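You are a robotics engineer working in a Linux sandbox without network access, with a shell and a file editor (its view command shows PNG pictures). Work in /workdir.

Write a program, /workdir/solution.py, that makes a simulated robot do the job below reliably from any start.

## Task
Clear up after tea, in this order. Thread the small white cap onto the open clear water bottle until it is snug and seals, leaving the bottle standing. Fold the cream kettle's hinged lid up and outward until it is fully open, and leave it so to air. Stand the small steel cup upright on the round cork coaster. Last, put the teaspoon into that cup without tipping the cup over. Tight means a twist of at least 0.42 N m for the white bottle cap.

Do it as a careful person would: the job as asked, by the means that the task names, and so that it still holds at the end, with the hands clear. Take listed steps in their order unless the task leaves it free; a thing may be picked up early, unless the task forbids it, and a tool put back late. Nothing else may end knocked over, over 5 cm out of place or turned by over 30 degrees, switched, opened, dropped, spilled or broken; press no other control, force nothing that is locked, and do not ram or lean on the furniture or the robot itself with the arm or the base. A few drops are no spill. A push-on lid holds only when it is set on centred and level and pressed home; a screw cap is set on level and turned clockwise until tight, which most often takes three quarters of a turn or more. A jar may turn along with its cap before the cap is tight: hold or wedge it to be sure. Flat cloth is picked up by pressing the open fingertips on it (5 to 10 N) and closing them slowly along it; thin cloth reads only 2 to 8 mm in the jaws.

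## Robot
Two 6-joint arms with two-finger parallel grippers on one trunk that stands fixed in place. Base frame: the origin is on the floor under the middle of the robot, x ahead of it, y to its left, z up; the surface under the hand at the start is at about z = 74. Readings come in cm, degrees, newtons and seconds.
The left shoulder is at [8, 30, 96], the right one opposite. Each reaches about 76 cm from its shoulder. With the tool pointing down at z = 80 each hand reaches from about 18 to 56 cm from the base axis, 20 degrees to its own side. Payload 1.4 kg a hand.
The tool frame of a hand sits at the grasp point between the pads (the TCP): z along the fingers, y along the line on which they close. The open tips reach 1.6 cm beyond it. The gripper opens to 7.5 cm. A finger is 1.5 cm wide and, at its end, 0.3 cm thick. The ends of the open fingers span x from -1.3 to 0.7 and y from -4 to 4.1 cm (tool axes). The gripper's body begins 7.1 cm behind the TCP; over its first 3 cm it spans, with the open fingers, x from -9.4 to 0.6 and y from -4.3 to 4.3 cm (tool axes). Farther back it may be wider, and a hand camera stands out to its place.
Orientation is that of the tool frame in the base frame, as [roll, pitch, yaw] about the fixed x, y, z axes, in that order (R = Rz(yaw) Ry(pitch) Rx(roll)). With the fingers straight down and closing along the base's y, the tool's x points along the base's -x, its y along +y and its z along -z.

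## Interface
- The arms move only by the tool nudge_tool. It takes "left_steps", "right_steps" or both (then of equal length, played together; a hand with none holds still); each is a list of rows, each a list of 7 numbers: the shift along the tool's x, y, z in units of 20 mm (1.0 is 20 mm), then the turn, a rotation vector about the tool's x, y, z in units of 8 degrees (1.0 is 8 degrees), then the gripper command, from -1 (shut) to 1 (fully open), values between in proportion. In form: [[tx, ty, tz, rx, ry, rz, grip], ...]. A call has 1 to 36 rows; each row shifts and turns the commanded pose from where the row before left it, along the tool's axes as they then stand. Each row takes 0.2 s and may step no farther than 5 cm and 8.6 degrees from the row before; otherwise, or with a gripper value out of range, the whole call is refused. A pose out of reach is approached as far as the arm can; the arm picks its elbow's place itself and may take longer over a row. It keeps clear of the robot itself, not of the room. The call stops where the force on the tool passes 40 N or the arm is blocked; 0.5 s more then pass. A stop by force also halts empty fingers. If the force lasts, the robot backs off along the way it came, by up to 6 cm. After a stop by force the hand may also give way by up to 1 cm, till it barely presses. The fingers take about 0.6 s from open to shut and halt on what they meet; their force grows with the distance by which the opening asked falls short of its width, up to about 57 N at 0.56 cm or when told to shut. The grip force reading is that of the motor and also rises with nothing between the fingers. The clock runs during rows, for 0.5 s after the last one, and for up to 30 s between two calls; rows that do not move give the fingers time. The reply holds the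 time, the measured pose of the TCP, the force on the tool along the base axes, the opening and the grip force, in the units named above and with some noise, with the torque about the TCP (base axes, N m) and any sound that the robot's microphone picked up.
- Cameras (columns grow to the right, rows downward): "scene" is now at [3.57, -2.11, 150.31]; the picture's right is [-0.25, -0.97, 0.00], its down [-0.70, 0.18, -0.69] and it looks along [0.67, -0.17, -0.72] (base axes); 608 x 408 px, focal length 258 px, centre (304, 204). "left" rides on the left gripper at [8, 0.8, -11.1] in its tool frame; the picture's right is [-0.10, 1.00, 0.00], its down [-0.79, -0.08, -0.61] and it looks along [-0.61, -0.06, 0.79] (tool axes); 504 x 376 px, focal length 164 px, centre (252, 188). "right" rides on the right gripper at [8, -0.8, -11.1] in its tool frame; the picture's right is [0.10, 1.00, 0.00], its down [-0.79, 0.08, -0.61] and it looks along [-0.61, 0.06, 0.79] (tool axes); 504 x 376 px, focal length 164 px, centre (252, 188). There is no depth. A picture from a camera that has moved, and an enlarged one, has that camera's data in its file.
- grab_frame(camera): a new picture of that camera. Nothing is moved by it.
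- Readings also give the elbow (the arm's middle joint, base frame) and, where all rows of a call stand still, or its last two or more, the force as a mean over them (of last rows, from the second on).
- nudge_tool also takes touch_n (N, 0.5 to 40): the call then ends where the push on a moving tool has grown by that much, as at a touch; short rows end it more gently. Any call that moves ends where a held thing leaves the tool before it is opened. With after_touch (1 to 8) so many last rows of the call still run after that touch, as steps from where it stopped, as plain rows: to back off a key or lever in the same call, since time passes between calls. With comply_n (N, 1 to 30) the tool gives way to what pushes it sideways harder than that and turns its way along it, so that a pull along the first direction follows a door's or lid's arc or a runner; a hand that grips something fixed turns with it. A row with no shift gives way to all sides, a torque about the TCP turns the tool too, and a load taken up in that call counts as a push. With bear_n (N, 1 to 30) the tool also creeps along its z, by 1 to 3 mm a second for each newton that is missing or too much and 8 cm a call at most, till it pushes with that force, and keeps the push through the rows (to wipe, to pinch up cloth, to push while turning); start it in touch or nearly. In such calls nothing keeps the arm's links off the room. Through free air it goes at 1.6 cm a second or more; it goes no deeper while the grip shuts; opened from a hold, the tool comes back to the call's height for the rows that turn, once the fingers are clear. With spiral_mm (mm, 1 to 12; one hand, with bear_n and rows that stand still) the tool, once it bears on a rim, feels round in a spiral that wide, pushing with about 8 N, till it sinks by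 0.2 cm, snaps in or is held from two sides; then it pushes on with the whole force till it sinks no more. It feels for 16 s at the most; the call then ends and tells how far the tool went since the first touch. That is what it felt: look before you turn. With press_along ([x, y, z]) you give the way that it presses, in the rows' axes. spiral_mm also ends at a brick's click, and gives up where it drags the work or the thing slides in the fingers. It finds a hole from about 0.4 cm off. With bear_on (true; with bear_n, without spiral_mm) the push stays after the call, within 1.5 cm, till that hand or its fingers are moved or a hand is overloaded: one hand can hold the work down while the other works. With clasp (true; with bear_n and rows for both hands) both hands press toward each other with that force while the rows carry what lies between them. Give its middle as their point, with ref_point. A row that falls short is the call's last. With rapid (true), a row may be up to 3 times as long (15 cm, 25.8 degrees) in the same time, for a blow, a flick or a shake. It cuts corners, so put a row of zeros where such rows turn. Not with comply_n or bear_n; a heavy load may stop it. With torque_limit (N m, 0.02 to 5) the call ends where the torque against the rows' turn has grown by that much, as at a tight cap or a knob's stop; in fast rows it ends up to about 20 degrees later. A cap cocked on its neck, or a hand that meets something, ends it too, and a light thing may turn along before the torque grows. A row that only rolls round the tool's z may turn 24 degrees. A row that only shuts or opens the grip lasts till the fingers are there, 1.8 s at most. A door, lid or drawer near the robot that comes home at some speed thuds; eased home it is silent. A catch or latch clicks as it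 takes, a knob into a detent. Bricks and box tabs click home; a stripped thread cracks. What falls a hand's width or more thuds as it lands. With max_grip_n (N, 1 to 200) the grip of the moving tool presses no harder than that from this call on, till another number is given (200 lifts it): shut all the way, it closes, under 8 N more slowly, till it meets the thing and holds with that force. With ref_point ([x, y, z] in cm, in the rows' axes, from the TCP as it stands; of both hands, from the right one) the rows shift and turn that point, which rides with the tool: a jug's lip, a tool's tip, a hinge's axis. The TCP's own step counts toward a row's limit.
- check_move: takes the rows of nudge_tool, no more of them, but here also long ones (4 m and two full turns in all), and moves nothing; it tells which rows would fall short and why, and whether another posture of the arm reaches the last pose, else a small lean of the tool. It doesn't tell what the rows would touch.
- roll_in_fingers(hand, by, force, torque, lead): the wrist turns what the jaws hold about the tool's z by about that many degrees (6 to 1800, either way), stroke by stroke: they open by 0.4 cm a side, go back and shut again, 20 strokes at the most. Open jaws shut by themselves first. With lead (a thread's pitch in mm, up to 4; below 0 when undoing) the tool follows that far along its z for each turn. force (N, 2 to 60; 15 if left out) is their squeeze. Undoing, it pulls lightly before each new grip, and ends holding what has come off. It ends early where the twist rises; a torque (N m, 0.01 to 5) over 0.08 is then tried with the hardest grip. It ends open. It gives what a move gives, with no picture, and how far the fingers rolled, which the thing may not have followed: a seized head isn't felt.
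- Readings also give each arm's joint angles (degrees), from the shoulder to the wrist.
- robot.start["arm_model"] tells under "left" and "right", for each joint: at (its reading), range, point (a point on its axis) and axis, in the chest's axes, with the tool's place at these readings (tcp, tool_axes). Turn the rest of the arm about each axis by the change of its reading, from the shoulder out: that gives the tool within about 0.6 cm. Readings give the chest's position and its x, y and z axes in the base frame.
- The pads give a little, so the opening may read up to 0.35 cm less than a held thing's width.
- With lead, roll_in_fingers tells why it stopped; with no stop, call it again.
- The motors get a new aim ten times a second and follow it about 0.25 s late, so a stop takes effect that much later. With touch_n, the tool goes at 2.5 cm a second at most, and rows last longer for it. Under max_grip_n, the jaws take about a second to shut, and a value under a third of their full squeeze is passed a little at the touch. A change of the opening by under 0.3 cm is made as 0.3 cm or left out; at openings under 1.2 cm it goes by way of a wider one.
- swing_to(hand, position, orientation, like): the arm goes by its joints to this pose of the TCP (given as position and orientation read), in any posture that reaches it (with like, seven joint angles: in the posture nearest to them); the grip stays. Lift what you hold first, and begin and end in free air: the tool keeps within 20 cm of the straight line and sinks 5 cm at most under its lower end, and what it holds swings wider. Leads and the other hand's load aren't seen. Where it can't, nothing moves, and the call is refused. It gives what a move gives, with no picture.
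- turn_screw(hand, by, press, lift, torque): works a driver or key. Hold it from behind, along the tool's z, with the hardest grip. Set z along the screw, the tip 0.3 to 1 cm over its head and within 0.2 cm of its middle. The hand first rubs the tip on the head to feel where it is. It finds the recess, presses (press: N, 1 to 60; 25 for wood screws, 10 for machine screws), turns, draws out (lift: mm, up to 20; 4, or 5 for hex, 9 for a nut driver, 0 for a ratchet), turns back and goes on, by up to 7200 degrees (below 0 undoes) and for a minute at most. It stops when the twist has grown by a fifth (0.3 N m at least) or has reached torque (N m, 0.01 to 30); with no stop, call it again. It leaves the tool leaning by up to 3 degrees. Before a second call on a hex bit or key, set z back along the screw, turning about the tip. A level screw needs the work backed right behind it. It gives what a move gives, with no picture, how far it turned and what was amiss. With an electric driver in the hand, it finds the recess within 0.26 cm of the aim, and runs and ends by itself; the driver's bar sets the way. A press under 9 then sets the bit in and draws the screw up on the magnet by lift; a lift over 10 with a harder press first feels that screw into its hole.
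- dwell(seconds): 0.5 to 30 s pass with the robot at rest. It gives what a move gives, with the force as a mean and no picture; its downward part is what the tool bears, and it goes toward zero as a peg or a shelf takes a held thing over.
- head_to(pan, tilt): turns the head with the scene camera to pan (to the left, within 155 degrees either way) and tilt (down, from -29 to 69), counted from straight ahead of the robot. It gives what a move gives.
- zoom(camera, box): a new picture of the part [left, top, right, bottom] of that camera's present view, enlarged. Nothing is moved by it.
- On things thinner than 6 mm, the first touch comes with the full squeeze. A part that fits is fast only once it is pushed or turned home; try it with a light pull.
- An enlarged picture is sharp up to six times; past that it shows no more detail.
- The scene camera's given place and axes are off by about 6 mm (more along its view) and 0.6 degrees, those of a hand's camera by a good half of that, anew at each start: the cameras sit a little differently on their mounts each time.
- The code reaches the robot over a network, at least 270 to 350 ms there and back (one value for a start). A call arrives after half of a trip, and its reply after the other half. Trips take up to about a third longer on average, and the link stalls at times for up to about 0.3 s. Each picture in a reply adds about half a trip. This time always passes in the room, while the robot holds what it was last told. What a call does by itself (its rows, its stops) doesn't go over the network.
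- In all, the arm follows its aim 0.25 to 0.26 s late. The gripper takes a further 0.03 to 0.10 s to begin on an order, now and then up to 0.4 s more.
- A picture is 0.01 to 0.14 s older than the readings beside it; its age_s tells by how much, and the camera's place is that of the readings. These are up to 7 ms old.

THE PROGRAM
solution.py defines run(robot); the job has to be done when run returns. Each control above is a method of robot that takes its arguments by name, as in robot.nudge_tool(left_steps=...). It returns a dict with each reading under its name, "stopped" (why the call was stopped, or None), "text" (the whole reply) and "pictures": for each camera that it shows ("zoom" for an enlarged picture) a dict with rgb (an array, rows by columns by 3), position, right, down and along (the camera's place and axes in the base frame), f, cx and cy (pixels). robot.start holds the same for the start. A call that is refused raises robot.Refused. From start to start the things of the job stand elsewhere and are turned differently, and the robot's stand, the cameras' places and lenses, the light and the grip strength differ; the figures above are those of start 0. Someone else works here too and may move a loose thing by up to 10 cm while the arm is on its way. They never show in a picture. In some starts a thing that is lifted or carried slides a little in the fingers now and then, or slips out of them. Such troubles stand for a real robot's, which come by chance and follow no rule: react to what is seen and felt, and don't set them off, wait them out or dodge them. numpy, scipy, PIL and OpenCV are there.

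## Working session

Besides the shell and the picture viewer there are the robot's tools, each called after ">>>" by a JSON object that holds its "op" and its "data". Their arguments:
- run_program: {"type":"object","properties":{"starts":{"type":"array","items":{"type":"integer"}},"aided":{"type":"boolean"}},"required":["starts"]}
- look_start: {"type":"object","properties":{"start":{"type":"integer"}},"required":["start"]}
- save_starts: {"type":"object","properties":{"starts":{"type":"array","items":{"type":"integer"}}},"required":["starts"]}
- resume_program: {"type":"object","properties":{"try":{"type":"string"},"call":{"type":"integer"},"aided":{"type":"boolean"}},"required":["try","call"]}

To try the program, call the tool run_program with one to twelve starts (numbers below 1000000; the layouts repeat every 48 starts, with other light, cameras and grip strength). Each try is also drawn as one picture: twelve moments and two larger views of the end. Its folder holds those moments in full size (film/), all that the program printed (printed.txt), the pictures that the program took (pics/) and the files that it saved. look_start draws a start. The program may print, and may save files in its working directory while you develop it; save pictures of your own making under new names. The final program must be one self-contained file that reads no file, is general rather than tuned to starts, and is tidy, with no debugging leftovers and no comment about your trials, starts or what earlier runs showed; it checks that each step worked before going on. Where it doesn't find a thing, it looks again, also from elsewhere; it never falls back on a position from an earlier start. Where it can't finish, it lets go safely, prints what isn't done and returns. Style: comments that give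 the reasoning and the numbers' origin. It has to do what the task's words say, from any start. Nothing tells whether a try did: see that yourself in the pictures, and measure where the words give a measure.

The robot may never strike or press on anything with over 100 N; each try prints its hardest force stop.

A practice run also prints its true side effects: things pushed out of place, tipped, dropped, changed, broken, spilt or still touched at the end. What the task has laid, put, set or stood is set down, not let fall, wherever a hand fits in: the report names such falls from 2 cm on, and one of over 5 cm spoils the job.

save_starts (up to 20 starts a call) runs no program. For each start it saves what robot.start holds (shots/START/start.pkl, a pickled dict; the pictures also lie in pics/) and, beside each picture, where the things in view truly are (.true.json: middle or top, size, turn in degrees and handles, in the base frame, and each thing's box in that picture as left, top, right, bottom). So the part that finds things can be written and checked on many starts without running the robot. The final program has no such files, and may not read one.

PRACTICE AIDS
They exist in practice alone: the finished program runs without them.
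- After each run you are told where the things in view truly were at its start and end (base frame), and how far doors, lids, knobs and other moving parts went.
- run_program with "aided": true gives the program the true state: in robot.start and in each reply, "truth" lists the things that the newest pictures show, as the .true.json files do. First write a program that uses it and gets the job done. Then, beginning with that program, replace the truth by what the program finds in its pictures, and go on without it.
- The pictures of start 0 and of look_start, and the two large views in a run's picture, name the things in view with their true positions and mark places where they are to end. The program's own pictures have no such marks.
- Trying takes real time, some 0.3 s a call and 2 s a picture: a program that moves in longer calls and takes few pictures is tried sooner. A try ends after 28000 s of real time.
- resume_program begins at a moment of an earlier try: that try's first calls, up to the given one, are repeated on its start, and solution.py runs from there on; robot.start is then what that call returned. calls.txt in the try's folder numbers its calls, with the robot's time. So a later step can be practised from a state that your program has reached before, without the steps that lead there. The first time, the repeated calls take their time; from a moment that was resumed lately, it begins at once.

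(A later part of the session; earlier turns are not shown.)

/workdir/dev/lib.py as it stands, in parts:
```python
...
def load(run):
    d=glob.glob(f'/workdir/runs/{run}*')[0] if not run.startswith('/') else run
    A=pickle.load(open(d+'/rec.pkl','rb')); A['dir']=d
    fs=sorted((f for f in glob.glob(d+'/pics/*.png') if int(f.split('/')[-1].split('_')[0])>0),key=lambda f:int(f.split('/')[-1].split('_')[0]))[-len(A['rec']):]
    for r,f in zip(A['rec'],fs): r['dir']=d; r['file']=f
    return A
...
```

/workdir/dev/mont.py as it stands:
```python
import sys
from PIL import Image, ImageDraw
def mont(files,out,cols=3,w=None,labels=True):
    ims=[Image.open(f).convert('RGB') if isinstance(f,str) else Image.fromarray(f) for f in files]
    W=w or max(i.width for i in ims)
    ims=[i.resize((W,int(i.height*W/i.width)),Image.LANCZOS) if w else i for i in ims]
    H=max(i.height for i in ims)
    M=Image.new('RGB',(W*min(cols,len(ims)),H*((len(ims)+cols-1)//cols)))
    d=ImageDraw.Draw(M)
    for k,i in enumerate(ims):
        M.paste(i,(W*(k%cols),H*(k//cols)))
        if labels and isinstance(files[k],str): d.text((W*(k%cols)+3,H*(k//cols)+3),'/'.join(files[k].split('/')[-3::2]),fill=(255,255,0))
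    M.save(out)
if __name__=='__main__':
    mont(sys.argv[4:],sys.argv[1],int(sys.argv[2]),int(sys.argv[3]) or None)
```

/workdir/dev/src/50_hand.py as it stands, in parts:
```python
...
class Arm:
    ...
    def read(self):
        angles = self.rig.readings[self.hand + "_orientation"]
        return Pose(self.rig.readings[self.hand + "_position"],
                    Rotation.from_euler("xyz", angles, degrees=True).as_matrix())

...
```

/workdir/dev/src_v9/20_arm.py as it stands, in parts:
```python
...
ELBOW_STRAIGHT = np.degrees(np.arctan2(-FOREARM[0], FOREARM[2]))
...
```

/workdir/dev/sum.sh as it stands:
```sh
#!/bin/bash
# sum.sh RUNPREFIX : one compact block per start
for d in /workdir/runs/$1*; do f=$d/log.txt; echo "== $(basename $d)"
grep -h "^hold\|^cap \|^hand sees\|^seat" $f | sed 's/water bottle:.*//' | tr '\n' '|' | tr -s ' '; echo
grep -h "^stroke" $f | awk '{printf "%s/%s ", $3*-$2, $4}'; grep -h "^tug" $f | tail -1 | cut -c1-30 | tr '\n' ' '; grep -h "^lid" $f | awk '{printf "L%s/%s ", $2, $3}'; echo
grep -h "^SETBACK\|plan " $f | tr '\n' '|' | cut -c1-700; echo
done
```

>>> {"op": "run_program", "data": {"starts": [34,35,15,16,17,18], "aided": true}}

```text
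start 34: the program ran to its end; ended at 469 s after 304 calls; force stops 0; side effects: none; picture: runs/046_start34/film.png
truly, at the start (base frame, cm): water bottle middle [46.5, 22.1, 82.9], turned 120.0 degrees; kettle lid middle [66.3, -5.8, 93.9], turned to -0.0 degrees (shut 0.0, open 82.0); steel cup middle [41.1, -20.5, 76.6], turned -106.0 degrees; coaster middle [49.3, -6.7, 74.3], turned -169.0 degrees; teaspoon middle [37.3, -3.8, 74.7], turned 68.0 degrees; white bottle cap middle [56.0, 20.1, 74.8], turned -180.0 degrees; kettle switch middle [71.5, -15.6, 76.2], turned to -0.0 degrees (shut 0.0, open 14.0); kettle middle [69.1, -5.9, 83.8], turned 0.0 degrees; battery middle [65.5, -56.0, 74.5], turned 90.0 degrees; battery middle [68.0, -56.0, 74.5], turned -100.0 degrees; wipe pack lid middle [79.5, 36.5, 79.0], turned to -0.0 degrees (shut 0.0, open 150.0); wet wipe pack middle [79.5, 36.5, 76.6], turned 112.0 degrees; used battery box middle [63.0, -65.5, 76.2], turned -180.0 degrees
truly, at the end (base frame, cm): water bottle middle [46.4, 21.9, 82.9], turned 124.0 degrees; kettle lid middle [71.2, -5.8, 99.6], turned to 81.8 degrees (shut 0.0, open 82.0); steel cup middle [49.0, -6.7, 77.2], turned -105.0 degrees; coaster middle [49.3, -6.7, 74.3], turned -169.0 degrees; teaspoon middle [49.7, -9.6, 79.4], turned 105.0 degrees; white bottle cap middle [46.4, 21.9, 91.3], turned 170.0 degrees
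truly, parts that move: kettle lid turns from 0 (shut) to 82 (open) degrees: -0 at the start, -0 to 82 on the way, 81.8 at the end; kettle switch turns from 0 (shut) to 14 (open) degrees: -0 at the start, -0 to -0 on the way, 0 at the end; wipe pack lid turns from 0 (shut) to 150 (open) degrees: -0 at the start, -0 to -0 on the way, -0 at the end
All is done.

start 35: the program ran to its end; ended at 474 s after 309 calls; force stops 0; side effects: none; picture: runs/046_start35/film.png
truly, at the start (base frame, cm): water bottle middle [26.9, 10.5, 82.9], turned 85.0 degrees; kettle lid middle [56.3, -6.3, 93.9], turned to -0.0 degrees (shut 0.0, open 82.0); steel cup middle [36.1, -22.3, 76.6], turned -117.0 degrees; coaster middle [39.2, 4.3, 74.3], turned -93.0 degrees; teaspoon middle [25.3, -10.2, 74.7], turned 40.0 degrees; white bottle cap middle [46.0, 19.6, 74.8], turned -180.0 degrees; kettle switch middle [61.5, -16.1, 76.2], turned to -0.0 degrees (shut 0.0, open 14.0); kettle middle [59.1, -6.4, 83.8], turned 0.0 degrees; wipe pack lid middle [69.5, 36.5, 79.0], turned to -0.0 degrees (shut 0.0, open 150.0); wet wipe pack middle [69.5, 36.5, 76.6], turned 112.0 degrees; battery middle [55.5, -56.0, 74.5], turned 90.0 degrees; battery middle [58.0, -56.0, 74.5], turned -100.0 degrees; drying cloth middle [72.9, -42.2, 74.1], its own corners [[83.5, -26.3, 74.2], [57.9, -31.3, 74.5], [62.7, -57.2, 74.1], [88.2, -52.1, 74.3]], 100% lying open; used battery box middle [53.0, -65.5, 76.2], turned -180.0 degrees
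truly, at the end (base frame, cm): water bottle middle [27.0, 10.8, 82.9], turned 87.0 degrees; kettle lid middle [61.2, -6.6, 99.6], turned to 81.8 degrees (shut 0.0, open 82.0); steel cup middle [38.8, 4.2, 77.2], turned -116.0 degrees; coaster middle [39.2, 4.3, 74.3], turned -93.0 degrees; teaspoon middle [37.9, 1.5, 79.4], turned 72.0 degrees; white bottle cap middle [27.0, 10.8, 91.3], turned 80.0 degrees; battery middle [55.5, -56.0, 74.5], turned 90.0 degrees; battery middle [58.0, -56.0, 74.5], turned -100.0 degrees; used battery box middle [53.0, -65.5, 76.2], turned -180.0 degrees
truly, parts that move: kettle lid turns from 0 (shut) to 82 (open) degrees: -0 at the start, -0 to 82 on the way, 81.8 at the end; kettle switch turns from 0 (shut) to 14 (open) degrees: -0 at the start, -0 to -0 on the way, 0 at the end; wipe pack lid turns from 0 (shut) to 150 (open) degrees: -0 at the start, -0 to -0 on the way, -0 at the end
All is done.

start 15: the program ran to its end; ended at 593 s after 366 calls; force stops 0; side effects: none; picture: runs/046_start15/film.png
truly, at the start (base frame, cm): water bottle middle [49.7, 18.3, 82.9], turned -43.0 degrees; kettle lid middle [70.4, -9.9, 93.9], turned to -0.0 degrees (shut 0.0, open 82.0); steel cup middle [55.6, -37.6, 76.6], turned 156.0 degrees; coaster middle [44.0, -6.9, 74.3], turned 130.0 degrees; teaspoon middle [36.2, -19.5, 74.7], turned 14.0 degrees; white bottle cap middle [60.1, 16.0, 74.8], turned -180.0 degrees; battery middle [65.5, -56.0, 74.5], turned 90.0 degrees; kettle middle [73.2, -10.0, 83.8], turned 0.0 degrees; kettle switch middle [75.6, -19.7, 76.2], turned to -0.0 degrees (shut 0.0, open 14.0); battery middle [68.0, -56.0, 74.5], turned -100.0 degrees; wipe pack lid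 middle [79.5, 36.5, 79.0], turned to -0.0 degrees (shut 0.0, open 150.0); wet wipe pack middle [79.5, 36.5, 76.6], turned 112.0 degrees; used battery box middle [63.0, -65.5, 76.2], turned -180.0 degrees
truly, at the end (base frame, cm): water bottle middle [49.7, 18.3, 82.9], turned -47.0 degrees; kettle lid middle [75.4, -10.7, 99.6], turned to 81.8 degrees (shut 0.0, open 82.0); steel cup middle [43.3, -6.8, 77.2], turned 158.0 degrees; coaster middle [44.0, -6.9, 74.3], turned 129.0 degrees; teaspoon middle [42.1, -4.2, 79.4], turned -62.0 degrees; white bottle cap middle [49.7, 18.3, 91.3], turned 132.0 degrees
truly, parts that move: kettle lid turns from 0 (shut) to 82 (open) degrees: -0 at the start, -0 to 82 on the way, 81.8 at the end; kettle switch turns from 0 (shut) to 14 (open) degrees: -0 at the start, -0 to -0 on the way, 0 at the end; wipe pack lid turns from 0 (shut) to 150 (open) degrees: -0 at the start, -0 to -0 on the way, -0 at the end
Setback: the knob slipped from the fingers.
All is done.

start 16: the program ran to its end; ended at 579 s after 371 calls; force stops 0; side effects: none; picture: runs/046_start16/film.png
truly, at the start (base frame, cm): water bottle middle [42.7, 22.8, 82.9], turned -26.0 degrees; kettle lid middle [66.3, -1.1, 93.9], turned to -0.0 degrees (shut 0.0, open 82.0); steel cup middle [47.1, -15.2, 76.6], turned 126.0 degrees; coaster middle [49.0, 3.3, 74.3], turned -126.0 degrees; teaspoon middle [35.8, -5.8, 74.7], turned -83.0 degrees; white bottle cap middle [56.0, 24.8, 74.8], turned -180.0 degrees; battery middle [68.0, -51.0, 74.5], turned -100.0 degrees; kettle switch middle [71.5, -10.9, 76.2], turned to -0.0 degrees (shut 0.0, open 14.0); used battery box middle [63.0, -60.5, 76.2], turned -180.0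 degrees; kettle middle [69.1, -1.2, 83.8], turned 0.0 degrees
truly, at the end (base frame, cm): water bottle middle [42.8, 22.8, 82.9], turned -27.0 degrees; kettle lid middle [71.2, -1.1, 99.6], turned to 81.8 degrees (shut 0.0, open 82.0); steel cup middle [49.2, 3.4, 77.2], turned 126.0 degrees; coaster middle [49.0, 3.3, 74.3], turned -126.0 degrees; teaspoon middle [50.1, 6.2, 79.4], turned -104.0 degrees; white bottle cap middle [42.8, 22.8, 91.3], turned 88.0 degrees
truly, parts that move: kettle lid turns from 0 (shut) to 82 (open) degrees: -0 at the start, -0 to 82 on the way, 81.8 at the end; kettle switch turns from 0 (shut) to 14 (open) degrees: -0 at the start, -0 to -0 on the way, 0 at the end; wipe pack lid turns from 0 (shut) to 150 (open) degrees: -0 at the start, -0 to -0 on the way, -0 at the end
Setback: the right hand was held up on its way.
Setback: the spoon slipped out of the fingers.
All is done.

start 17: the program ran to its end; ended at 468 s after 289 calls; force stops 0; side effects: none; picture: runs/046_start17/film.png
truly, at the start (base frame, cm): water bottle middle [34.8, 5.5, 82.9], turned 94.0 degrees; kettle lid middle [61.3, -8.1, 93.9], turned to -0.0 degrees (shut 0.0, open 82.0); steel cup middle [51.9, -23.9, 76.6], turned -91.0 degrees; coaster middle [43.6, -10.9, 74.3], turned 98.0 degrees; teaspoon middle [32.2, -9.1, 74.7], turned 83.0 degrees; white bottle cap middle [51.0, 17.8, 74.8], turned -180.0 degrees; kettle switch middle [66.5, -17.9, 76.2], turned to -0.0 degrees (shut 0.0, open 14.0); battery middle [60.5, -51.0, 74.5], turned 90.0 degrees; kettle middle [64.1, -8.2, 83.8], turned 0.0 degrees; battery middle [63.0, -51.0, 74.5], turned -100.0 degrees; used battery box middle [58.0, -60.5, 76.2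], turned -180.0 degrees; wipe pack lid middle [74.5, 41.5, 79.0], turned to -0.0 degrees (shut 0.0, open 150.0); wet wipe pack middle [74.5, 41.5, 76.6], turned 112.0 degrees; drying cloth middle [77.9, -37.2, 74.1], its own corners [[88.5, -21.3, 74.2], [62.9, -26.3, 74.5], [67.7, -52.2, 74.1], [93.2, -47.1, 74.3]], 100% lying open
truly, at the end (base frame, cm): water bottle middle [34.8, 5.8, 82.9], turned 94.0 degrees; kettle lid middle [66.2, -8.1, 99.6], turned to 81.8 degrees (shut 0.0, open 82.0); steel cup middle [43.7, -11.4, 77.2], turned -93.0 degrees; coaster middle [43.6, -10.9, 74.3], turned 98.0 degrees; teaspoon middle [45.2, -13.9, 79.5], turned 116.0 degrees; white bottle cap middle [34.8, 5.8, 91.3], turned 72.0 degrees; battery middle [60.5, -51.0, 74.5], turned 90.0 degrees; used battery box middle [58.0, -60.5, 76.2], turned -180.0 degrees; battery middle [63.0, -51.0, 74.5], turned -100.0 degrees
truly, parts that move: kettle lid turns from 0 (shut) to 82 (open) degrees: -0 at the start, -0 to 82 on the way, 81.8 at the end; kettle switch turns from 0 (shut) to 14 (open) degrees: -0 at the start, -0 to -0 on the way, 0 at the end; wipe pack lid turns from 0 (shut) to 150 (open) degrees: -0 at the start, -0 to -0 on the way, -0 at the end
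All is done.

start 18: the program ran to its end; ended at 491 s after 304 calls; force stops 0; side effects: none; picture: runs/046_start18/film.png
truly, at the start (base frame, cm): water bottle middle [54.4, 11.1, 82.9], turned -65.0 degrees; kettle lid middle [72.6, -9.9, 93.9], turned to -0.0 degrees (shut 0.0, open 82.0); steel cup middle [57.0, -30.0, 76.6], turned -120.0 degrees; coaster middle [54.2, -13.9, 74.3], turned 81.0 degrees; teaspoon middle [37.7, -5.7, 74.7], turned 166.0 degrees; white bottle cap middle [62.3, 16.0, 74.8], turned -180.0 degrees; battery middle [60.5, -56.0, 74.5], turned 90.0 degrees; wipe pack lid middle [74.5, 36.5, 79.0], turned to -0.0 degrees (shut 0.0, open 150.0); wet wipe pack middle [74.5, 36.5, 76.6], turned 112.0 degrees; battery middle [63.0, -56.0, 74.5], turned -100.0 degrees; kettle middle [75.4, -10.0, 83.8], turned 0.0 degrees; kettle switch middle [77.8, -19.7, 76.2], turned to -0.0 degrees (shut 0.0, open 14.0); used battery box middle [58.0, -65.5, 76.2], turned -180.0 degrees; drying cloth middle [77.9, -42.2, 74.1], its own corners [[88.5, -26.3, 74.2], [62.9, -31.3, 74.5], [67.7, -57.2, 74.1], [93.2, -52.1, 74.3]], 100% lying open
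truly, at the end (base frame, cm): water bottle middle [54.6, 11.4, 82.9], turned -66.0 degrees; kettle lid middle [77.8, -10.5, 99.6], turned to 81.9 degrees (shut 0.0, open 82.0); steel cup middle [54.2, -14.0, 77.2], turned -123.0 degrees; coaster middle [54.2, -13.9, 74.3], turned 81.0 degrees; teaspoon middle [56.5, -15.7, 79.4], turned 150.0 degrees; white bottle cap middle [54.6, 11.4, 91.3], turned -172.0 degrees; battery middle [60.5, -56.0, 74.5], turned 90.0 degrees
truly, parts that move: kettle lid turns from 0 (shut) to 82 (open) degrees: -0 at the start, -0 to 82 on the way, 81.9 at the end; wipe pack lid turns from 0 (shut) to 150 (open) degrees: -0 at the start, -0 to -0 on the way, -0 at the end; kettle switch turns from 0 (shut) to 14 (open) degrees: -0 at the start, -0 to -0 on the way, 0 at the end
All is done.
```

```bash
cd /workdir && dev/sum.sh 046
```

```text
== 046_start15
hold 30.0 91.0 12.7 1.49 1.04 cap [-50. 25. 5. -90.]|hand sees bottle [-0.08 -0.19 0.62] [-0.11 -0.35 0. ] 0.72 0.84 |seat 60 [ 0.18 0.12 -0.82]|
94.2/0.07 93.92/0.07 94.05/0.11 95.29/0.0 71.87/0.77 4.67/0.8 tug 14.0 1.81 2.17 None L80.0/0.29 L80.0/0.29 L78.0/0.34 L78.0/0.34 L84.0/0.9 L84.0/0.9 L84.0/0.9 
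SETBACK the knob slipped from the fingers|cup plan right 30.0 0.0 1.0 0.0 2.85|spoon plan right 0.0 0.0 -60.0 3.05|

== 046_start16
hold 22.0 79.0 10.0 1.6 -1.06 cap [ 70. 0. 85. -40.]|hand sees bottle [-0.13 -0.43 0.54] [ 0.55 -0.72 -0. ] 0.78 1.0 |seat 120 [ 0.17 0.1 -1.14]|
123.92/0.13 124.32/0.11 123.12/0.09 70.92/0.74 4.42/0.76 tug 20.0 3.95 2.18 None L80.0/0.21 L80.0/0.21 L84.0/0.92 L84.0/0.92 L84.0/0.92 L84.0/0.92 L84.0/0.92 
cup plan right -60.0 0.0 -1.0 0.0 2.6|spoon plan right 180.0 0.0 -105.0 3.1|SETBACK the right hand was held up on its way|spoon plan right 180.0 0.0 -105.0 3.1|SETBACK the spoon slipped out of the fingers|spoon plan right 180.0 0.0 -105.0 3.1|

== 046_start17
hold 102.0 85.0 11.4 0.97 -1.12 cap [ 0. 5. -15. -140.]|hand sees bottle [-0.31 0.77 0.13] [ 0.21 -0.21 -0. ] 0.89 0.56 |seat 60 [ 0.08 0.11 -1.02]|
124.47/0.07 123.57/0.1 124.44/0.14 68.37/0.75 4.36/0.79 tug 18.0 3.48 2.21 None L62.0/0.22 L62.0/0.23 L82.0/0.9 L82.0/0.9 L82.0/0.89 
cup plan right -30.0 0.0 -1.0 0.0 2.21|spoon plan right 0.0 0.0 120.0 2.83|

== 046_start18
hold 102.0 91.0 12.7 1.47 0.16 cap [-80. 45. 30. -90.]|hand sees bottle [-0.09 0.44 0.28] [0.33 0.08 0. ] 0.73 0.7 |seat 60 [-0.16 -0.1 -0.94]|
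119.79/0.07 119.78/0.06 119.24/0.06 85.68/0.74 5.97/0.75 tug 22.0 4.27 2.21 None L62.0/0.38 L62.0/0.39 L82.0/0.92 L82.0/0.92 L82.0/0.92 
cup plan right -45.0 0.0 -1.0 0.0 2.85|spoon plan right 180.0 0.0 150.0 3.1|

== 046_start34
hold 30.0 91.0 12.7 1.49 -0.12 cap [-60. 5. 50. -70.]|hand sees bottle [-0.36 -0.26 0.39] [ 0.5 -0.39 -0. ] 0.71 0.8 |seat 120 [-0.04 0.35 -1.07]|
119.65/0.12 119.79/0.15 119.49/0.08 97.95/0.76 4.47/0.81 tug 18.0 3.59 2.21 None L90.0/0.18 L64.0/0.18 L82.0/0.87 L82.0/0.87 L82.0/0.87 
cup plan right -60.0 0.0 -1.0 0.0 2.35|spoon plan left 180.0 0.0 105.0 2.93|

== 046_start35
hold 118.0 79.0 10.0 1.23 -0.98 cap [ 0. 10. -5. -120.]|hand sees bottle [-0.14 0.31 0.17] [ 0.64 -0.12 0. ] 0.68 0.74 |seat 60 [ 0.05 0.04 -0.89]|
114.97/0.14 114.48/0.12 114.63/0.14 96.92/0.72 4.58/0.83 tug 22.0 4.26 2.2 None L62.0/0.24 L62.0/0.25 L82.0/0.83 L82.0/0.83 L82.0/0.82 
cup plan right -15.0 0.0 -1.0 0.0 2.68|spoon plan left 180.0 30.0 75.0 1.89|
```

```bash
cd /workdir; n=$(grep -n "spoon plan" runs/046_start16/log.txt | head -1 | cut -d: -f1); tail -n +$n runs/046_start16/log.txt | grep -v "^spot [kbc]\|^lid" | cut -c1-260 | head -60
```

```text
spoon plan right 180.0 0.0 -105.0 3.1
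  #270 439.8 r n=1 [ 26.87 -37.9   96.78] F [2.9, -0.4, 0.5] T [-0.06, 0.01, -0.01] g 3.0 0.0  
  #271 446.1 r n=27 [36.28 -2.79 81.77] F [-3.6, -4.0, -0.3] T [0.01, 0.03, -0.03] g 3.0 0.1  
again spoon right [36.52 -5.81 74.  ] [36.58 -5.8  74.  ] 0.93 1.0 teaspoon:[35.8, -5.8, 74.7] y-83.0 t0
  #274 448.7 r n=3 [36.24 -2.88 78.28] F [-2.8, -2.5, 1.3] T [-0.03, 0.05, -0.06] g 3.0 0.1  
again spoon right [36.58 -5.8  74.  ] [36.56 -5.7  74.  ] 0.96 1.0 teaspoon:[35.8, -5.8, 74.7] y-83.0 t0
  #277 451.8 r n=5 [36.23 -2.71 75.77] F [0.0, 0.2, 0.9] T [0.04, 0.06, -0.06] g 3.0 0.1  
  #278 453.8 r n=1 [36.19 -2.77 75.6 ] F [3.3, 1.2, 1.5] T [0.08, 0.06, -0.05] g 0.67 46.0 {'max_grip_n': 25} 
  #279 455.4 r n=4 [36.24 -2.92 78.29] F [0.2, 0.1, -3.2] T [0.06, -0.07, -0.07] g 0.67 45.7  
in hand spoon 0.67 [np.float64(0.99), np.float64(0.97)] 0.68 [ 0.08  0.02  0.07 -0.   -0.61  0.  ] [36.57 -5.95 76.64] teaspoon:[35.7, -5.9, 77.4] y-83.0 t0
  #281 459.3 r n=12 [51.85  9.56 89.08] F [-6.5, -4.4, -1.0] T [-0.11, 0.02, -0.03] g 0.67 46.0  
again cup right [50.09  3.41 74.6 ] [49.95  3.63 74.6 ] 0.95 0.21 steel cup:[49.1, 3.3, 77.2] y126.0 t0
again cup scene [50.09  3.41 74.6 ] [50.05  3.38 74.6 ] 1.0 0.72 steel cup:[49.1, 3.3, 77.2] y126.0 t0
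in hand spoon 0.67 [np.float64(0.96), np.float64(0.95)] 0.71 [-0.08 -0.01  0.84 -0.   -7.78 -0.  ] [51.52  9.13 85.33] teaspoon:[50.6, 8.4, 85.8] y-106.0 t50
  #286 463.5 r n=5 [52.06  9.63 86.07] F [-6.5, -5.7, 0.3] T [0.09, -0.05, -0.07] g 0.67 46.0  
  #287 464.5 r n=1 [51.54  9.42 84.81] F [-0.2, 0.4, -2.1] T [0.04, 0.04, -0.03] g 0.67 45.7  
  #288 465.8 r n=2 [52.21  9.81 88.14] F [-3.9, -3.4, 1.2] T [0.09, -0.04, -0.03] g 0.67 45.5  
  #290 468.2 r n=0 [52.09  9.63 87.59] F [-3.5, -2.8, -1.2] T [0.06, -0.01, -0.03] g 0.67 46.5 {'hand': 'right', 'position': [51.76, 9.65, 87.97], 'orientation': [-179.6, 36.2, -106.2], 'like': [37.5, 71.4, 0.0, 18.8, 59.1, 69.9, -30.6]} 
SETBACK the right hand was held up on its way
  #296 476.1 r n=15 [36.02 -2.55 78.86] F [4.7, 4.8, -2.2] T [0.01, 0.07, -0.04] g 0.67 46.5  
in hand spoon 0.67 [np.float64(0.99), np.float64(0.98)] 0.69 [-0.02  0.   -0.11 -0.    0.23  0.  ] [36.37 -5.78 76.91] teaspoon:[35.7, -5.8, 77.7] y-83.0 t1
  #298 477.9 r n=2 [36.21 -2.38 77.07] F [0.8, -1.8, 1.6] T [0.03, 0.03, -0.04] g 0.67 46.0  
  #299 479.9 r n=6 [36.18 -2.41 75.76] F [0.5, 0.4, 2.9] T [0.13, 0.1, -0.03] g 0.67 45.9  
  #300 481.0 r n=1 [36.18 -2.4  75.79] F [1.9, 0.5, 1.5] T [0.09, 0.06, -0.07] g 0.67 46.5  
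  #301 482.2 r n=1 [36.22 -2.36 75.76] F [-0.2, 0.2, 1.3] T [-0.03, 0.05, -0.03] g 3.07 0.0  
  #302 484.5 r n=7 [35.97 -1.49 82.51] F [-2.7, -2.1, -1.6] T [-0.01, -0.08, 0.0] g 3.07 0.1  
  #303 490.9 r n=28 [ 27.11 -38.03  97.36] F [2.9, 0.2, 0.2] T [-0.06, -0.03, 0.02] g 3.07 0.0  
spot spoon scene [36.66 -5.59 74.  ] 0.9 1.0 teaspoon:[35.9, -5.6, 74.7] y-83.0 t0
STEP put the spoon into the cup
spoon plan right 180.0 0.0 -105.0 3.1
  #310 495.4 r n=1 [ 27.02 -38.04  97.37] F [2.1, -0.5, -0.4] T [-0.04, -0.02, 0.05] g 3.07 0.1  
  #311 501.7 r n=27 [35.98 -2.55 81.69] F [-5.9, -6.3, 1.6] T [-0.02, -0.01, -0.03] g 3.07 0.0  
again spoon right [36.66 -5.59 74.  ] [36.72 -5.52 74.  ] 0.97 1.0 teaspoon:[35.9, -5.6, 74.7] y-83.0 t0
  #314 504.3 r n=3 [36.07 -2.81 78.05] F [-0.6, -0.8, 0.7] T [0.05, 0.02, 0.05] g 3.07 0.0  
  #315 505.3 r n=1 [36.34 -2.39 78.24] F [5.1, 4.7, -2.7] T [0.04, 0.11, 0.01] g 3.07 0.1  
  #316 506.4 r n=1 [36.36 -2.64 78.22] F [4.6, 4.1, -0.5] T [0.01, 0.04, 0.05] g 3.07 0.0  
again spoon right [36.72 -5.52 74.  ] [36.69 -5.56 74.  ] 0.91 1.0 teaspoon:[35.9, -5.6, 74.7] y-83.0 t0
  #319 509.3 r n=5 [36.29 -2.68 75.8 ] F [-0.4, 0.1, 1.8] T [-0.06, 0.0, -0.02] g 3.07 0.0  
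  #320 511.6 r n=1 [36.25 -2.69 75.55] F [-3.3, -2.9, 2.2] T [0.07, 0.0, -0.04] g 0.7 40.0 {'max_grip_n': 25} 
  #321 514.1 r n=4 [36.33 -2.57 78.45] F [-0.3, 0.5, 0.2] T [-0.02, -0.03, -0.04] g 0.0 42.1  stopped in row 4 (right hand): the held thing left the tool; the commanded pose is now the measured one
  #323 516.5 l n=0 [27.1  37.96 97.21] F [0.0, -0.2, 0.5] T [0.01, 0.0, -0.04] g 0.0 0.1 {'hand': 'left', 'position': [26.37, 37.42, 97.3], 'orientation': [178.9, 1.1, -166.7], 'like': [-18.2, -3.6, 0.0, 109.5, 73.0, 91.1, -4.9]} 
  #325 518.9 r n=0 [36.33 -2.56 78.45] F [1.2, 1.4, 0.6] T [-0.03, 0.03, -0.01] g 0.0 42.2 {'hand': 'right', 'position': [35.73, -2.86, 78.78], 'orientation': [178.6, -1.3, -82.7], 'like': [47.2, 46.8, 0.0, 83.8, 51.3, 90.1, -50.0]} 
SETBACK the spoon slipped out of the fingers
spot spoon scene [36.72 -5.22 74.  ] 0.94 0.41 teaspoon:[35.8, -5.2, 74.7] y-83.0 t0
  #332 524.4 r n=1 [36.32 -2.57 78.45] F [0.2, 0.7, -0.3] T [-0.02, 0.01, 0.01] g 0.0 41.8  
  #333 525.6 r n=1 [36.32 -2.57 78.45] F [0.4, 0.2, -0.2] T [0.04, -0.01, -0.01] g 2.4 0.2  
  #334 527.9 r n=7 [36.35 -2.65 85.28] F [0.8, 1.6, -2.0] T [0.03, -0.03, -0.02] g 2.4 0.1  
  #335 534.1 r n=27 [ 26.98 -38.1   96.99] F [2.7, 0.2, 0.9] T [-0.04, -0.02, 0.03] g 2.4 0.0  
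spot spoon scene [36.55 -5.21 74.  ] 0.9 1.0 teaspoon:[35.8, -5.2, 74.7] y-83.0 t0
STEP put the spoon into the cup
spoon plan right 180.0 0.0 -105.0 3.1
  #342 538.9 r n=1 [ 26.9  -38.13  97.02] F [2.5, 0.1, 1.2] T [0.01, -0.05, -0.04] g 3.0 0.1  
  #343 545.1 r n=27 [36.18 -2.35 81.62] F [-1.0, -2.2, 0.6] T [0.04, 0.0, -0.08] g 3.0 0.1  
again spoon right [36.55 -5.21 74.  ] [36.57 -5.16 74.  ] 0.97 1.0 teaspoon:[35.8, -5.2, 74.7] y-83.0 t0
  #346 547.7 r n=3 [36.13 -2.21 78.3 ] F [1.6, 1.2, 0.8] T [-0.02, 0.08, 0.04] g 3.0 0.0  
again spoon right [36.57 -5.16 74.  ] [36.56 -5.13 74.  ] 0.99 1.0 teaspoon:[35.8, -5.2, 74.7] y-83.0 t0
  #349 550.7 r n=5 [36.17 -2.18 75.77] F [0.8, 0.4, 0.7] T [-0.03, 0.03, -0.01] g 3.0 0.1  
  #350 552.7 r n=1 [36.19 -2.18 75.68] F [1.1, 0.9, 2.6] T [0.07, 0.04, -0.07] g 0.67 45.5 {'max_grip_n': 25} 
  #351 554.4 r n=4 [36.19 -2.42 78.39] F [0.1, 0.6, -1.6] T [0.01, -0.01, -0.01] g 0.67 45.3  
in hand spoon 0.67 [np.float64(1.0), np.float64(1.0)] 0.68 [ 0.04  0.02  0.05 -0.   -0.6   0.  ] [36.52 -5.42 76.66] teaspoon:[35.7, -5.3, 77.4] y-83.0 t0
```

```bash
cd /workdir && n=$(grep -n "take the knob" runs/046_start15/log.txt | head -1 | cut -d: -f1); tail -n +$n runs/046_start15/log.txt | grep -v "^spot [bcs]" | cut -c1-230 | head -110
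```

```text
take the knob right 25.0 70.0 3.31
press left -55.0 82.0 0.89
prop left -40.0 86.0 2.46
push right 35.0 82.0 2.04
  #198 310.3 r n=1 [ 26.96 -37.92  97.35] F [1.0, -0.6, 0.0] T [0.04, 0.01, -0.02] g 4.97 0.1  
  #199 316.2 r n=25 [ 66.52 -12.19  98.54] F [-5.1, -1.3, 1.6] T [-0.07, -0.04, 0.01] g 4.97 0.0  
again kettle scene [ 71.36 -10.46  74.  ] [ 71.36 -10.46  74.  ] 0.99 0.75 kettle:[73.2, -10.0, 83.8] y0.0 t0
  #201 319.3 r n=8 [ 69.48 -11.01  96.14] F [-7.0, -2.5, 0.2] T [-0.01, 0.02, 0.04] g 4.97 0.0  
  #202 320.4 r n=1 [ 69.84 -10.79  96.26] F [1.0, 0.6, 0.5] T [-0.08, 0.08, -0.01] g 4.97 0.1  
  #203 321.7 r n=1 [ 69.79 -10.5   96.32] F [-8.4, -2.2, -0.1] T [0.07, -0.24, 0.03] g 2.2 57.0 {'max_grip_n': 200} 
  #204 324.0 l n=1 [26.63 37.85 96.96] F [1.4, 1.0, 0.2] T [-0.02, -0.01, 0.02] g 0.0 0.1  
  #205 331.5 l n=33 [62.01 -5.47 96.63] F [-6.0, 2.7, 1.2] T [0.04, 0.03, 0.06] g 0.0 0.0  
  #206 334.1 l n=8 [64.46 -8.48 94.98] F [-8.3, 4.6, 1.5] T [-0.03, -0.11, -0.04] g 0.0 0.1  
  #207 335.7 l n=4 [64.4  -8.44 94.4 ] F [1.0, 0.4, 5.7] T [0.01, 0.05, -0.02] g 0.0 0.3  
  #208 337.9 r n=7 [ 69.78 -10.51  96.44] F [-2.4, -0.4, -1.7] T [0.07, -0.25, -0.03] g 2.2 56.7 {'rapid': True} 
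tug 6.0 0.13 2.2 None
  #209 339.2 l n=2 [64.34 -8.44 94.31] F [-0.2, 0.3, 8.1] T [0.02, 0.07, -0.02] g 0.0 0.1  
  #210 341.4 r n=7 [ 69.78 -10.53  96.52] F [7.9, 1.0, -1.5] T [-0.03, -0.05, 0.06] g 2.2 56.9 {'rapid': True} 
tug 8.0 0.21 2.2 None
  #211 342.6 l n=2 [64.37 -8.42 94.18] F [-7.1, 3.9, 9.0] T [-0.02, 0.01, 0.09] g 0.0 0.1  
  #212 344.9 r n=7 [ 69.8  -10.57  96.46] F [2.6, -0.4, -1.3] T [-0.02, 0.02, 0.07] g 2.2 57.0 {'rapid': True} 
tug 10.0 0.15 2.2 None
  #213 346.2 l n=2 [64.32 -8.43 94.1 ] F [-6.4, 4.7, 9.4] T [-0.05, -0.03, 0.08] g 0.0 0.3  
  #214 348.7 r n=7 [ 69.84 -10.7   96.45] F [-3.1, 0.2, -1.9] T [-0.04, -0.14, -0.1] g 2.2 57.4 {'rapid': True} 
tug 12.0 0.14 2.2 None
  #215 350.0 l n=2 [64.23 -8.49 93.96] F [-1.3, 2.2, 12.1] T [0.0, -0.01, 0.01] g 0.0 0.3  
  #216 352.2 r n=7 [ 69.81 -10.59  96.42] F [2.4, 0.4, 0.2] T [-0.06, 0.1, -0.07] g 2.2 56.9 {'rapid': True} 
tug 14.0 0.11 2.2 None
  #217 353.5 l n=2 [64.23 -8.45 93.88] F [-0.6, 0.5, 14.1] T [-0.01, 0.02, 0.01] g 0.0 0.1  
  #218 355.7 r n=7 [ 69.84 -10.58  96.46] F [-14.4, -3.4, -4.8] T [0.05, -0.41, -0.12] g 2.2 57.1 {'rapid': True} 
tug 16.0 0.15 2.2 None
  #219 357.1 l n=2 [64.15 -8.52 93.76] F [-3.9, 3.7, 12.9] T [-0.16, -0.07, -0.06] g 0.0 0.1  
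  #220 359.4 r n=7 [ 69.74 -10.45  96.48] F [7.6, 0.0, -0.4] T [-0.03, 0.08, 0.08] g 2.2 57.4 {'rapid': True} 
tug 18.0 0.17 2.2 None
  #221 360.6 l n=2 [64.21 -8.41 93.7 ] F [-4.0, 1.7, 15.4] T [-0.08, 0.01, 0.05] g 0.0 0.1  
  #222 363.1 r n=7 [ 69.83 -10.55  96.48] F [2.7, 0.5, -2.4] T [0.0, -0.01, 0.0] g 2.2 56.7 {'rapid': True} 
tug 20.0 0.17 2.2 None
  #223 364.2 l n=1 [64.17 -8.49 93.65] F [-3.7, 1.8, 16.1] T [-0.14, -0.03, 0.0] g 0.0 0.2  
  #224 366.5 r n=7 [ 69.86 -10.56  96.45] F [-1.9, -0.7, -2.0] T [-0.04, 0.02, -0.07] g 2.2 56.9 {'rapid': True} 
tug 22.0 0.14 2.2 None
  #225 367.5 l n=1 [64.17 -8.49 93.65] F [-1.6, 1.5, 17.1] T [-0.15, -0.01, -0.1] g 0.0 0.1  
  #226 369.8 r n=7 [ 69.85 -10.54  96.52] F [3.4, 1.6, -1.7] T [-0.02, 0.03, 0.07] g 2.2 57.3 {'rapid': True} 
tug 24.0 0.21 2.2 None
  #227 370.8 l n=1 [64.19 -8.49 93.65] F [-1.5, 1.6, 16.6] T [-0.13, 0.02, -0.06] g 0.0 0.0  
  #228 373.5 r n=7 [ 71.38 -10.6  108.97] F [-0.5, 0.2, -0.7] T [0.01, 0.0, 0.04] g 0.0 44.2 {'rapid': True} stopped in row 7 (right hand): the held thing left the tool; the commanded pose is now the measured one
  #230 375.8 l n=0 [64.98 -8.29 94.63] F [-0.8, 0.6, 0.6] T [0.03, 0.02, -0.03] g 0.0 0.1 {'hand': 'left', 'position': [64.35, -8.25, 94.32], 'orientation': [151.1, 82.2, 96.5], 'like': [27.5, 56.7, 0.0, 67.5, -26.5, 63.3, -7.3]} 
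  #232 378.3 r n=0 [ 71.39 -10.64 108.97] F [0.6, 0.6, -0.3] T [0.0, 0.02, 0.02] g 0.0 44.0 {'hand': 'right', 'position': [71.32, -10.44, 108.24], 'orientation': [-123.4, 84.8, -96.3], 'like': [13.8, 41.6, 0.0, 66.6, -15.3, 76.8, 
tug 26.0 12.66 0.0 stopped in row 7 (right hand): the held thing left the tool; the commanded pose is now the measured one
SETBACK the knob slipped from the fingers
spot kettle scene [ 71.37 -10.88  74.  ] 0.94 0.64 kettle:[73.3, -10.6, 83.8] y-3.0 t0
  #239 383.8 l n=1 [64.98 -8.3  94.61] F [-0.1, 0.5, -0.6] T [0.01, 0.02, 0.02] g 0.0 0.0  
  #240 385.1 l n=1 [64.95 -8.32 94.64] F [1.0, 0.0, -0.1] T [0.03, 0.02, 0.03] g 2.4 0.0  
  #241 387.3 l n=7 [60.74 -2.8  94.99] F [7.1, -4.2, -2.1] T [0.02, 0.1, 0.05] g 2.4 0.0  
  #242 388.3 r n=1 [ 71.39 -10.64 108.97] F [0.0, 0.1, 0.2] T [-0.05, 0.01, 0.04] g 0.0 43.2  
  #243 389.6 r n=1 [ 71.39 -10.63 108.97] F [0.0, 0.4, -0.2] T [-0.01, 0.0, 0.01] g 2.4 0.1  
  #244 392.1 r n=8 [ 64.99 -13.55 108.8 ] F [9.6, 3.1, 0.8] T [-0.03, 0.13, -0.05] g 2.4 0.1  
  #245 400.1 l n=35 [26.94 38.01 97.11] F [2.9, -0.2, -0.9] T [-0.04, -0.01, 0.03] g 2.4 0.1  
  #246 404.9 r n=20 [ 26.85 -37.94  97.01] F [1.6, 0.9, 0.5] T [0.05, -0.07, -0.07] g 2.4 0.1  
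spot kettle scene [ 71.36 -10.89  74.  ] 0.96 1.0 kettle:[73.2, -10.6, 83.8] y-3.0 t0
lid 78.0 0.34 kettle:[73.2, -10.6, 83.8] y-3.0 t0 kettle lid:[70.5, -10.4, 94.2] yNone tNone
STEP open the kettle's lid
spot kettle scene [ 71.36 -10.88  74.  ] 0.96 1.0 kettle:[73.2, -10.6, 83.8] y-3.0 t0
lid 78.0 0.34 kettle:[73.2, -10.6, 83.8] y-3.0 t0 kettle lid:[70.5, -10.4, 94.2] yNone tNone
take the knob right 25.0 70.0 3.31
press left -55.0 82.0 0.89
prop left -40.0 86.0 2.46
push right 35.0 82.0 2.04
  #255 410.6 r n=1 [ 26.79 -38.    97.07] F [3.1, -0.4, 1.3] T [0.0, -0.04, -0.01] g 5.0 0.0  
  #256 416.9 r n=27 [ 66.16 -12.52  98.43] F [-2.6, 0.2, 1.0] T [-0.02, 0.1, 0.0] g 5.0 0.0  
again kettle scene [ 71.36 -10.88  74.  ] [ 71.36 -10.88  74.  ] 0.98 0.74 kettle:[73.2, -10.6, 83.8] y-3.0 t0
  #258 420.0 r n=8 [ 69.74 -10.99  96.39] F [-6.9, -2.3, 0.1] T [0.01, -0.09, 0.02] g 5.0 0.1  
  #259 421.6 r n=1 [ 69.87 -10.8   96.56] F [-5.4, -2.1, 0.8] T [0.1, -0.22, -0.03] g 2.2 57.1 {'max_grip_n': 200} 
  #260 423.1 l n=1 [26.88 38.06 97.25] F [0.5, -1.4, -1.8] T [0.02, 0.0, 0.08] g 0.0 41.8  
  #261 431.0 l n=35 [62.39 -5.3  96.42] F [4.3, -0.4, 1.7] T [0.06, 0.14, -0.01] g 0.0 41.9  
  #262 433.2 l n=7 [64.5  -8.5  94.94] F [-7.1, 3.3, 0.5] T [0.04, -0.06, -0.05] g 0.0 42.2  
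  #263 435.1 l n=4 [64.43 -8.46 94.34] F [-6.4, 4.3, 4.9] T [-0.04, -0.04, -0.03] g 0.0 41.3  
  #264 437.3 r n=7 [ 69.88 -10.87  96.72] F [-3.1, -1.1, -3.4] T [0.01, 0.12, 0.0] g 2.2 57.4 {'rapid': True} 
tug 6.0 0.18 2.2 None
  #265 438.5 l n=2 [64.4  -8.47 94.3 ] F [-3.3, 1.9, 6.5] T [-0.02, -0.02, -0.03] g 0.0 41.7  
  #266 440.8 r n=7 [ 70.02 -11.03  96.93] F [-10.2, -3.2, -4.5] T [0.15, -0.03, -0.13] g 2.2 57.3 {'rapid': True} 
tug 8.0 0.39 2.2 None
  #267 442.1 l n=2 [64.39 -8.49 94.23] F [1.5, 0.4, 8.0] T [-0.04, 0.06, -0.03] g 0.0 41.5  
  #268 444.5 r n=7 [ 70.47 -10.84  97.95] F [-1.9, -0.2, -2.0] T [0.19, -0.11, -0.02] g 2.2 57.6 {'rapid': True} 
tug 10.0 1.42 2.2 None
  #269 445.7 l n=2 [64.37 -8.54 94.13] F [-0.5, 0.8, 9.8] T [-0.04, -0.03, -0.08] g 0.0 42.1  
  #270 448.0 r n=7 [ 70.55 -10.81  98.17] F [-3.7, -2.0, -3.4] T [0.21, -0.04, -0.01] g 2.17 57.0 {'rapid': True} 
tug 12.0 1.63 2.17 None
  #271 449.2 l n=2 [64.32 -8.49 94.01] F [1.5, 0.7, 10.3] T [-0.05, 0.04, -0.05] g 0.0 41.9  
  #272 451.6 r n=7 [ 70.64 -10.88  98.35] F [-5.5, -1.2, -4.1] T [0.17, -0.15, -0.04] g 2.17 56.6 {'rapid': True} 
tug 14.0 1.81 2.17 None
  #273 454.1 l n=8 [64.5  -8.49 94.65] F [0.4, 0.1, -1.6] T [-0.07, 0.03, -0.07] g 0.0 41.9  
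  #274 455.1 l n=1 [64.51 -8.48 94.7 ] F [-2.6, 0.8, -2.7] T [-0.01, -0.1, -0.06] g 0.0 41.9  
  #275 456.7 r n=4 [ 71.82 -11.18  99.53] F [-6.9, -2.4, 1.5] T [-0.62, 0.04, 0.32] g 2.2 57.0  
  #276 458.5 l n=4 [64.95 -5.16 94.38] F [9.2, -3.8, -3.1] T [-0.02, -0.02, -0.08] g 0.0 41.8  
  #277 459.5 l n=1 [64.96 -5.17 95.17] F [6.2, -2.4, -0.9] T [-0.01, 0.1, -0.02] g 0.0 42.2  
  #278 461.9 l n=8 [68.27 -8.23 96.05] F [-5.6, 4.4, 0.6] T [-0.03, -0.09, -0.09] g 0.0 42.0  
  #279 463.1 r n=1 [ 71.85 -11.14  99.66] F [-1.9, -0.1, 1.5] T [0.07, 0.11, 0.06] g 2.2 56.8  
  #280 464.3 r n=1 [ 71.88 -11.2   99.62] F [-5.9, -1.7, 0.4] T [-0.03, -0.02, -0.04] g 5.0 0.1  
  #281 466.6 r n=7 [ 65.77 -13.58 101.28] F [8.5, 2.9, 0.8] T [0.0, 0.1, -0.07] g 5.0 0.2  
  #282 467.8 r n=1 [ 65.77 -13.6  101.26] F [4.4, 1.1, -0.1] T [0.03, 0.04, -0.01] g 0.0 42.3  
  #283 469.7 r n=5 [ 63.12 -15.83  95.25] F [3.4, 0.9, 1.2] T [-0.01, 0.15, 0.03] g 0.0 42.7  
  #284 470.7 r n=1 [ 63.14 -15.93  95.2 ] F [1.2, 0.7, 3.7] T [-0.03, 0.14, 0.02] g 0.0 42.8  
  #285 473.8 r n=10 [ 68.02 -13.09  95.56] F [-9.6, -2.6, 2.3] T [0.01, -0.13, 0.06] g 0.0 42.6  
  #286 476.2 l n=8 [63.03 -3.48 96.49] F [5.7, -2.9, -1.7] T [0.02, 0.1, 0.05] g 0.0 42.3  
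  #287 480.3 r n=16 [ 74.52 -11.79 100.32] F [-17.6, -2.6, -0.9] T [-0.02, -0.18, 0.0] g 0.0 42.9  
  #288 482.5 r n=7 [ 68.73 -15.47 101.11] F [10.1, 1.7, 0.4] T [0.03, 0.11, -0.09] g 0.0 43.1  
  #289 489.6 l n=31 [26.82 37.97 97.07] F [4.4, 0.2, 2.8] T [0.03, -0.02, 0.08] g 0.0 42.1  
  #290 494.3 r n=19 [ 27.01 -37.95  96.99] F [-3.5, 1.0, -1.8] T [0.02, -0.03, 0.04] g 0.0 42.5  
spot kettle scene [ 71.32 -10.9   74.  ] 0.91 1.0 kettle:[73.2, -10.6, 83.8] y-3.0 t0
lid 84.0 0.9 kettle:[73.2, -10.6, 83.8] y-3.0 t0 kettle lid:[75.4, -10.7, 99.6] yNone tNone
```

```bash
cd /workdir && cat > dev/t43.py <<'E'
"""elbow bend at the pictures taken with the left hand while taking the cap / with a load"""
exec(open('/workdir/dev/lib.py').read())
for d in sorted(sum((glob.glob(f'/workdir/runs/{p}*') for p in sys.argv[1:]),[])):
    A=load(d); o={}
    for r in A['rec']:
        if r['cam']!='scene':
            step=[b for b in r['by'] if b in ('set_cap_on','stand_cup','put_spoon','hold_bottle')]
            if step: o.setdefault(step[0],[]).append(int(r['arms'][r['cam']][3][2]-ELBOW_STRAIGHT))
    print(d[-11:],{k:sorted(set(v)) for k,v in o.items()})
E
python3 dev/t43.py 039_start18 040 045 046; grep -n -B3 -A3 "held up" runs/039_start18/log.txt | cut -c1-250 | head -30
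```

```text
039_start18 {'hold_bottle': [33, 34, 35, 36], 'set_cap_on': [20, 23, 26, 27, 28, 30, 31, 32, 57, 69, 71]}
040_start22 {'hold_bottle': [105], 'set_cap_on': [26, 75, 78], 'stand_cup': [58, 61, 62], 'put_spoon': [69, 72, 85]}
040_start23 {'hold_bottle': [91], 'set_cap_on': [36, 83, 87], 'stand_cup': [61, 63, 67, 71], 'put_spoon': [63, 104, 106]}
040_start24 {'hold_bottle': [93], 'set_cap_on': [33, 38, 40], 'stand_cup': [27, 28, 29, 30, 31, 32, 36, 66, 70], 'put_spoon': [39, 61, 81, 83, 84]}
040_start25 {'hold_bottle': [86], 'set_cap_on': [55, 94, 97], 'stand_cup': [31, 35, 40, 42], 'put_spoon': [46, 92, 94, 95]}
040_start26 {'hold_bottle': [72], 'set_cap_on': [43, 46, 47, 72], 'stand_cup': [35, 38, 83, 86], 'put_spoon': [19, 28, 30, 32, 39, 53, 85, 88, 90]}
040_start27 {'hold_bottle': [80], 'set_cap_on': [16, 24, 46], 'stand_cup': [51, 55, 56, 69, 71], 'put_spoon': [25, 67, 70, 71]}
045_start28 {'hold_bottle': [111], 'set_cap_on': [65, 68, 69, 92], 'stand_cup': [55, 57, 76, 80], 'put_spoon': [89, 92, 93, 102]}
045_start29 {'hold_bottle': [108], 'set_cap_on': [42, 46, 47, 93], 'stand_cup': [30, 32, 34, 37], 'put_spoon': [22, 52, 55, 56]}
045_start30 {'hold_bottle': [77], 'set_cap_on': [24, 47, 52], 'stand_cup': [62, 64, 79, 82, 84], 'put_spoon': [81, 97, 98, 99]}
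045_start31 {'hold_bottle': [92], 'set_cap_on': [30, 42, 46], 'stand_cup': [22, 27, 31, 35, 43], 'put_spoon': [31, 74, 76, 77, 78, 81]}
045_start32 {'hold_bottle': [78], 'set_cap_on': [21, 55, 58, 60], 'stand_cup': [44, 67, 71], 'put_spoon': [66, 84, 86]}
045_start33 {'hold_bottle': [112], 'set_cap_on': [16, 22, 24, 80], 'stand_cup': [55, 92, 95, 96], 'put_spoon': [37, 62, 64, 65]}
046_start15 {'hold_bottle': [88], 'set_cap_on': [26, 33, 34, 63], 'stand_cup': [22, 29, 31, 34, 41], 'put_spoon': [55, 100, 102]}
046_start16 {'hold_bottle': [76], 'set_cap_on': [21, 24, 25, 69], 'stand_cup': [35, 38, 77, 80, 81], 'put_spoon': [28, 68, 70, 71]}
046_start17 {'hold_bottle': [115], 'set_cap_on': [45, 48, 60], 'stand_cup': [56, 59, 60, 82, 83], 'put_spoon': [71, 100, 102, 103]}
046_start18 {'hold_bottle': [35], 'set_cap_on': [21, 22, 23, 58], 'stand_cup': [20, 27, 30, 44, 46], 'put_spoon': [44, 58, 59, 60]}
046_start34 {'hold_bottle': [81], 'set_cap_on': [22, 24, 28, 50], 'stand_cup': [61, 62, 98, 100, 101], 'put_spoon': [19, 40, 42, 43]}
046_start35 {'hold_bottle': [104], 'set_cap_on': [79, 81, 83, 94], 'stand_cup': [59, 60, 101, 104], 'put_spoon': [71, 74, 75, 97]}
187-  #175 265.9 l n=1 [53.08 11.82 93.62] F [-7.7, 5.5, -10.2] T [-0.05, -0.08, -0.06] g 4.16 42.7  
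188-  #176 266.9 l n=1 [55.58 10.83 97.87] F [5.2, -3.6, -1.1] T [-0.04, 0.13, -0.01] g 4.16 42.6  
189-  #178 269.3 l n=0 [55.6  10.85 97.82] F [2.8, -1.8, 0.7] T [0.0, 0.06, 0.0] g 4.16 42.8 {'hand': 'left', 'position': [55.33, 9.39, 99.16], 'orientation': [-163.2, 50.7, -137.2], 'like': [31.1, 31.5, 0.0, 72.5, 37.5, 129.2, 51.7]} 
190:SETBACK the left hand was held up on its way
191-spot kettle scene [72.98 -9.22 74.  ] 0.94 0.62 kettle:[75.4, -10.0, 83.8] y0.0 t0
192-spot bottle scene [54.61 12.67 74.  ] 0.64 0.71 water bottle:[54.3, 11.6, 83.0] y-63.0 t2
193-spot coaster scene [ 54.63 -13.26  74.  ] 0.9 0.33 coaster:[54.2, -13.9, 74.3] y81.0 t0
--
322-  #299 453.0 l n=6 [55.55 11.72 98.23] F [6.2, -5.6, 0.0] T [0.0, -0.01, 0.07] g 4.16 42.1  
323-  #300 454.6 l n=4 [55.29 11.45 97.42] F [-3.3, 3.3, -1.9] T [-0.01, -0.08, 0.02] g 4.16 42.7  
324-  #302 457.0 l n=0 [55.32 11.47 97.47] F [-1.2, 1.3, -0.7] T [0.0, -0.05, -0.03] g 4.16 42.7 {'hand': 'left', 'position': [54.93, 9.89, 98.6], 'orientation': [-160.1, 57.3, -137.4], 'like': [32.0, 25.9, 0.0, 86.8, 20.7, 132.3, 44.8]} 
325:SETBACK the left hand was held up on its way
326-spot kettle scene [72.96 -9.22 74.  ] 0.92 0.62 kettle:[75.4, -10.0, 83.8] y0.0 t0
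327-spot bottle scene [54.88 12.93 74.  ] 1.0 0.5 water bottle:[54.6, 12.0, 83.0] y-64.0 t1
328-spot coaster scene [ 54.61 -13.27  74.  ] 0.91 0.29 coaster:[54.2, -13.9, 74.3] y81.0 t0
--
383-  #369 562.4 l n=4 [60.98 17.35 76.35] F [9.6, 2.7, -4.6] T [-0.26, -0.1, -0.04] g 4.16 42.4  
384-in hand cap 4.16 [np.float64(0.76), np.float64(0.73)] 0.67 [-0.06 -0.01  0.13 -0.   -0.   -0.  ] [61.38 16.55 74.75] white bottle cap:[61.1, 15.1, 75.4] y179.0 t3
385-  #371 568.4 l n=23 [53.15 10.94 94.06] F [2.2, -2.4, 0.5] T [0.01, 0.12, -0.01] g 4.16 42.2  
386:SETBACK the left hand was held up on its way
387-spot kettle scene [72.98 -9.21 74.  ] 0.92 0.61 kettle:[75.4, -10.0, 83.8] y0.0 t0
388-spot bottle scene [54.62 12.79 74.  ] 1.0 0.38 water bottle:[54.3, 11.9, 83.0] y-63.0 t0
389-spot coaster scene [ 54.63 -13.26  74.  ] 0.94 0.3 coaster:[54.2, -13.9, 74.3] y81.0 t0
```

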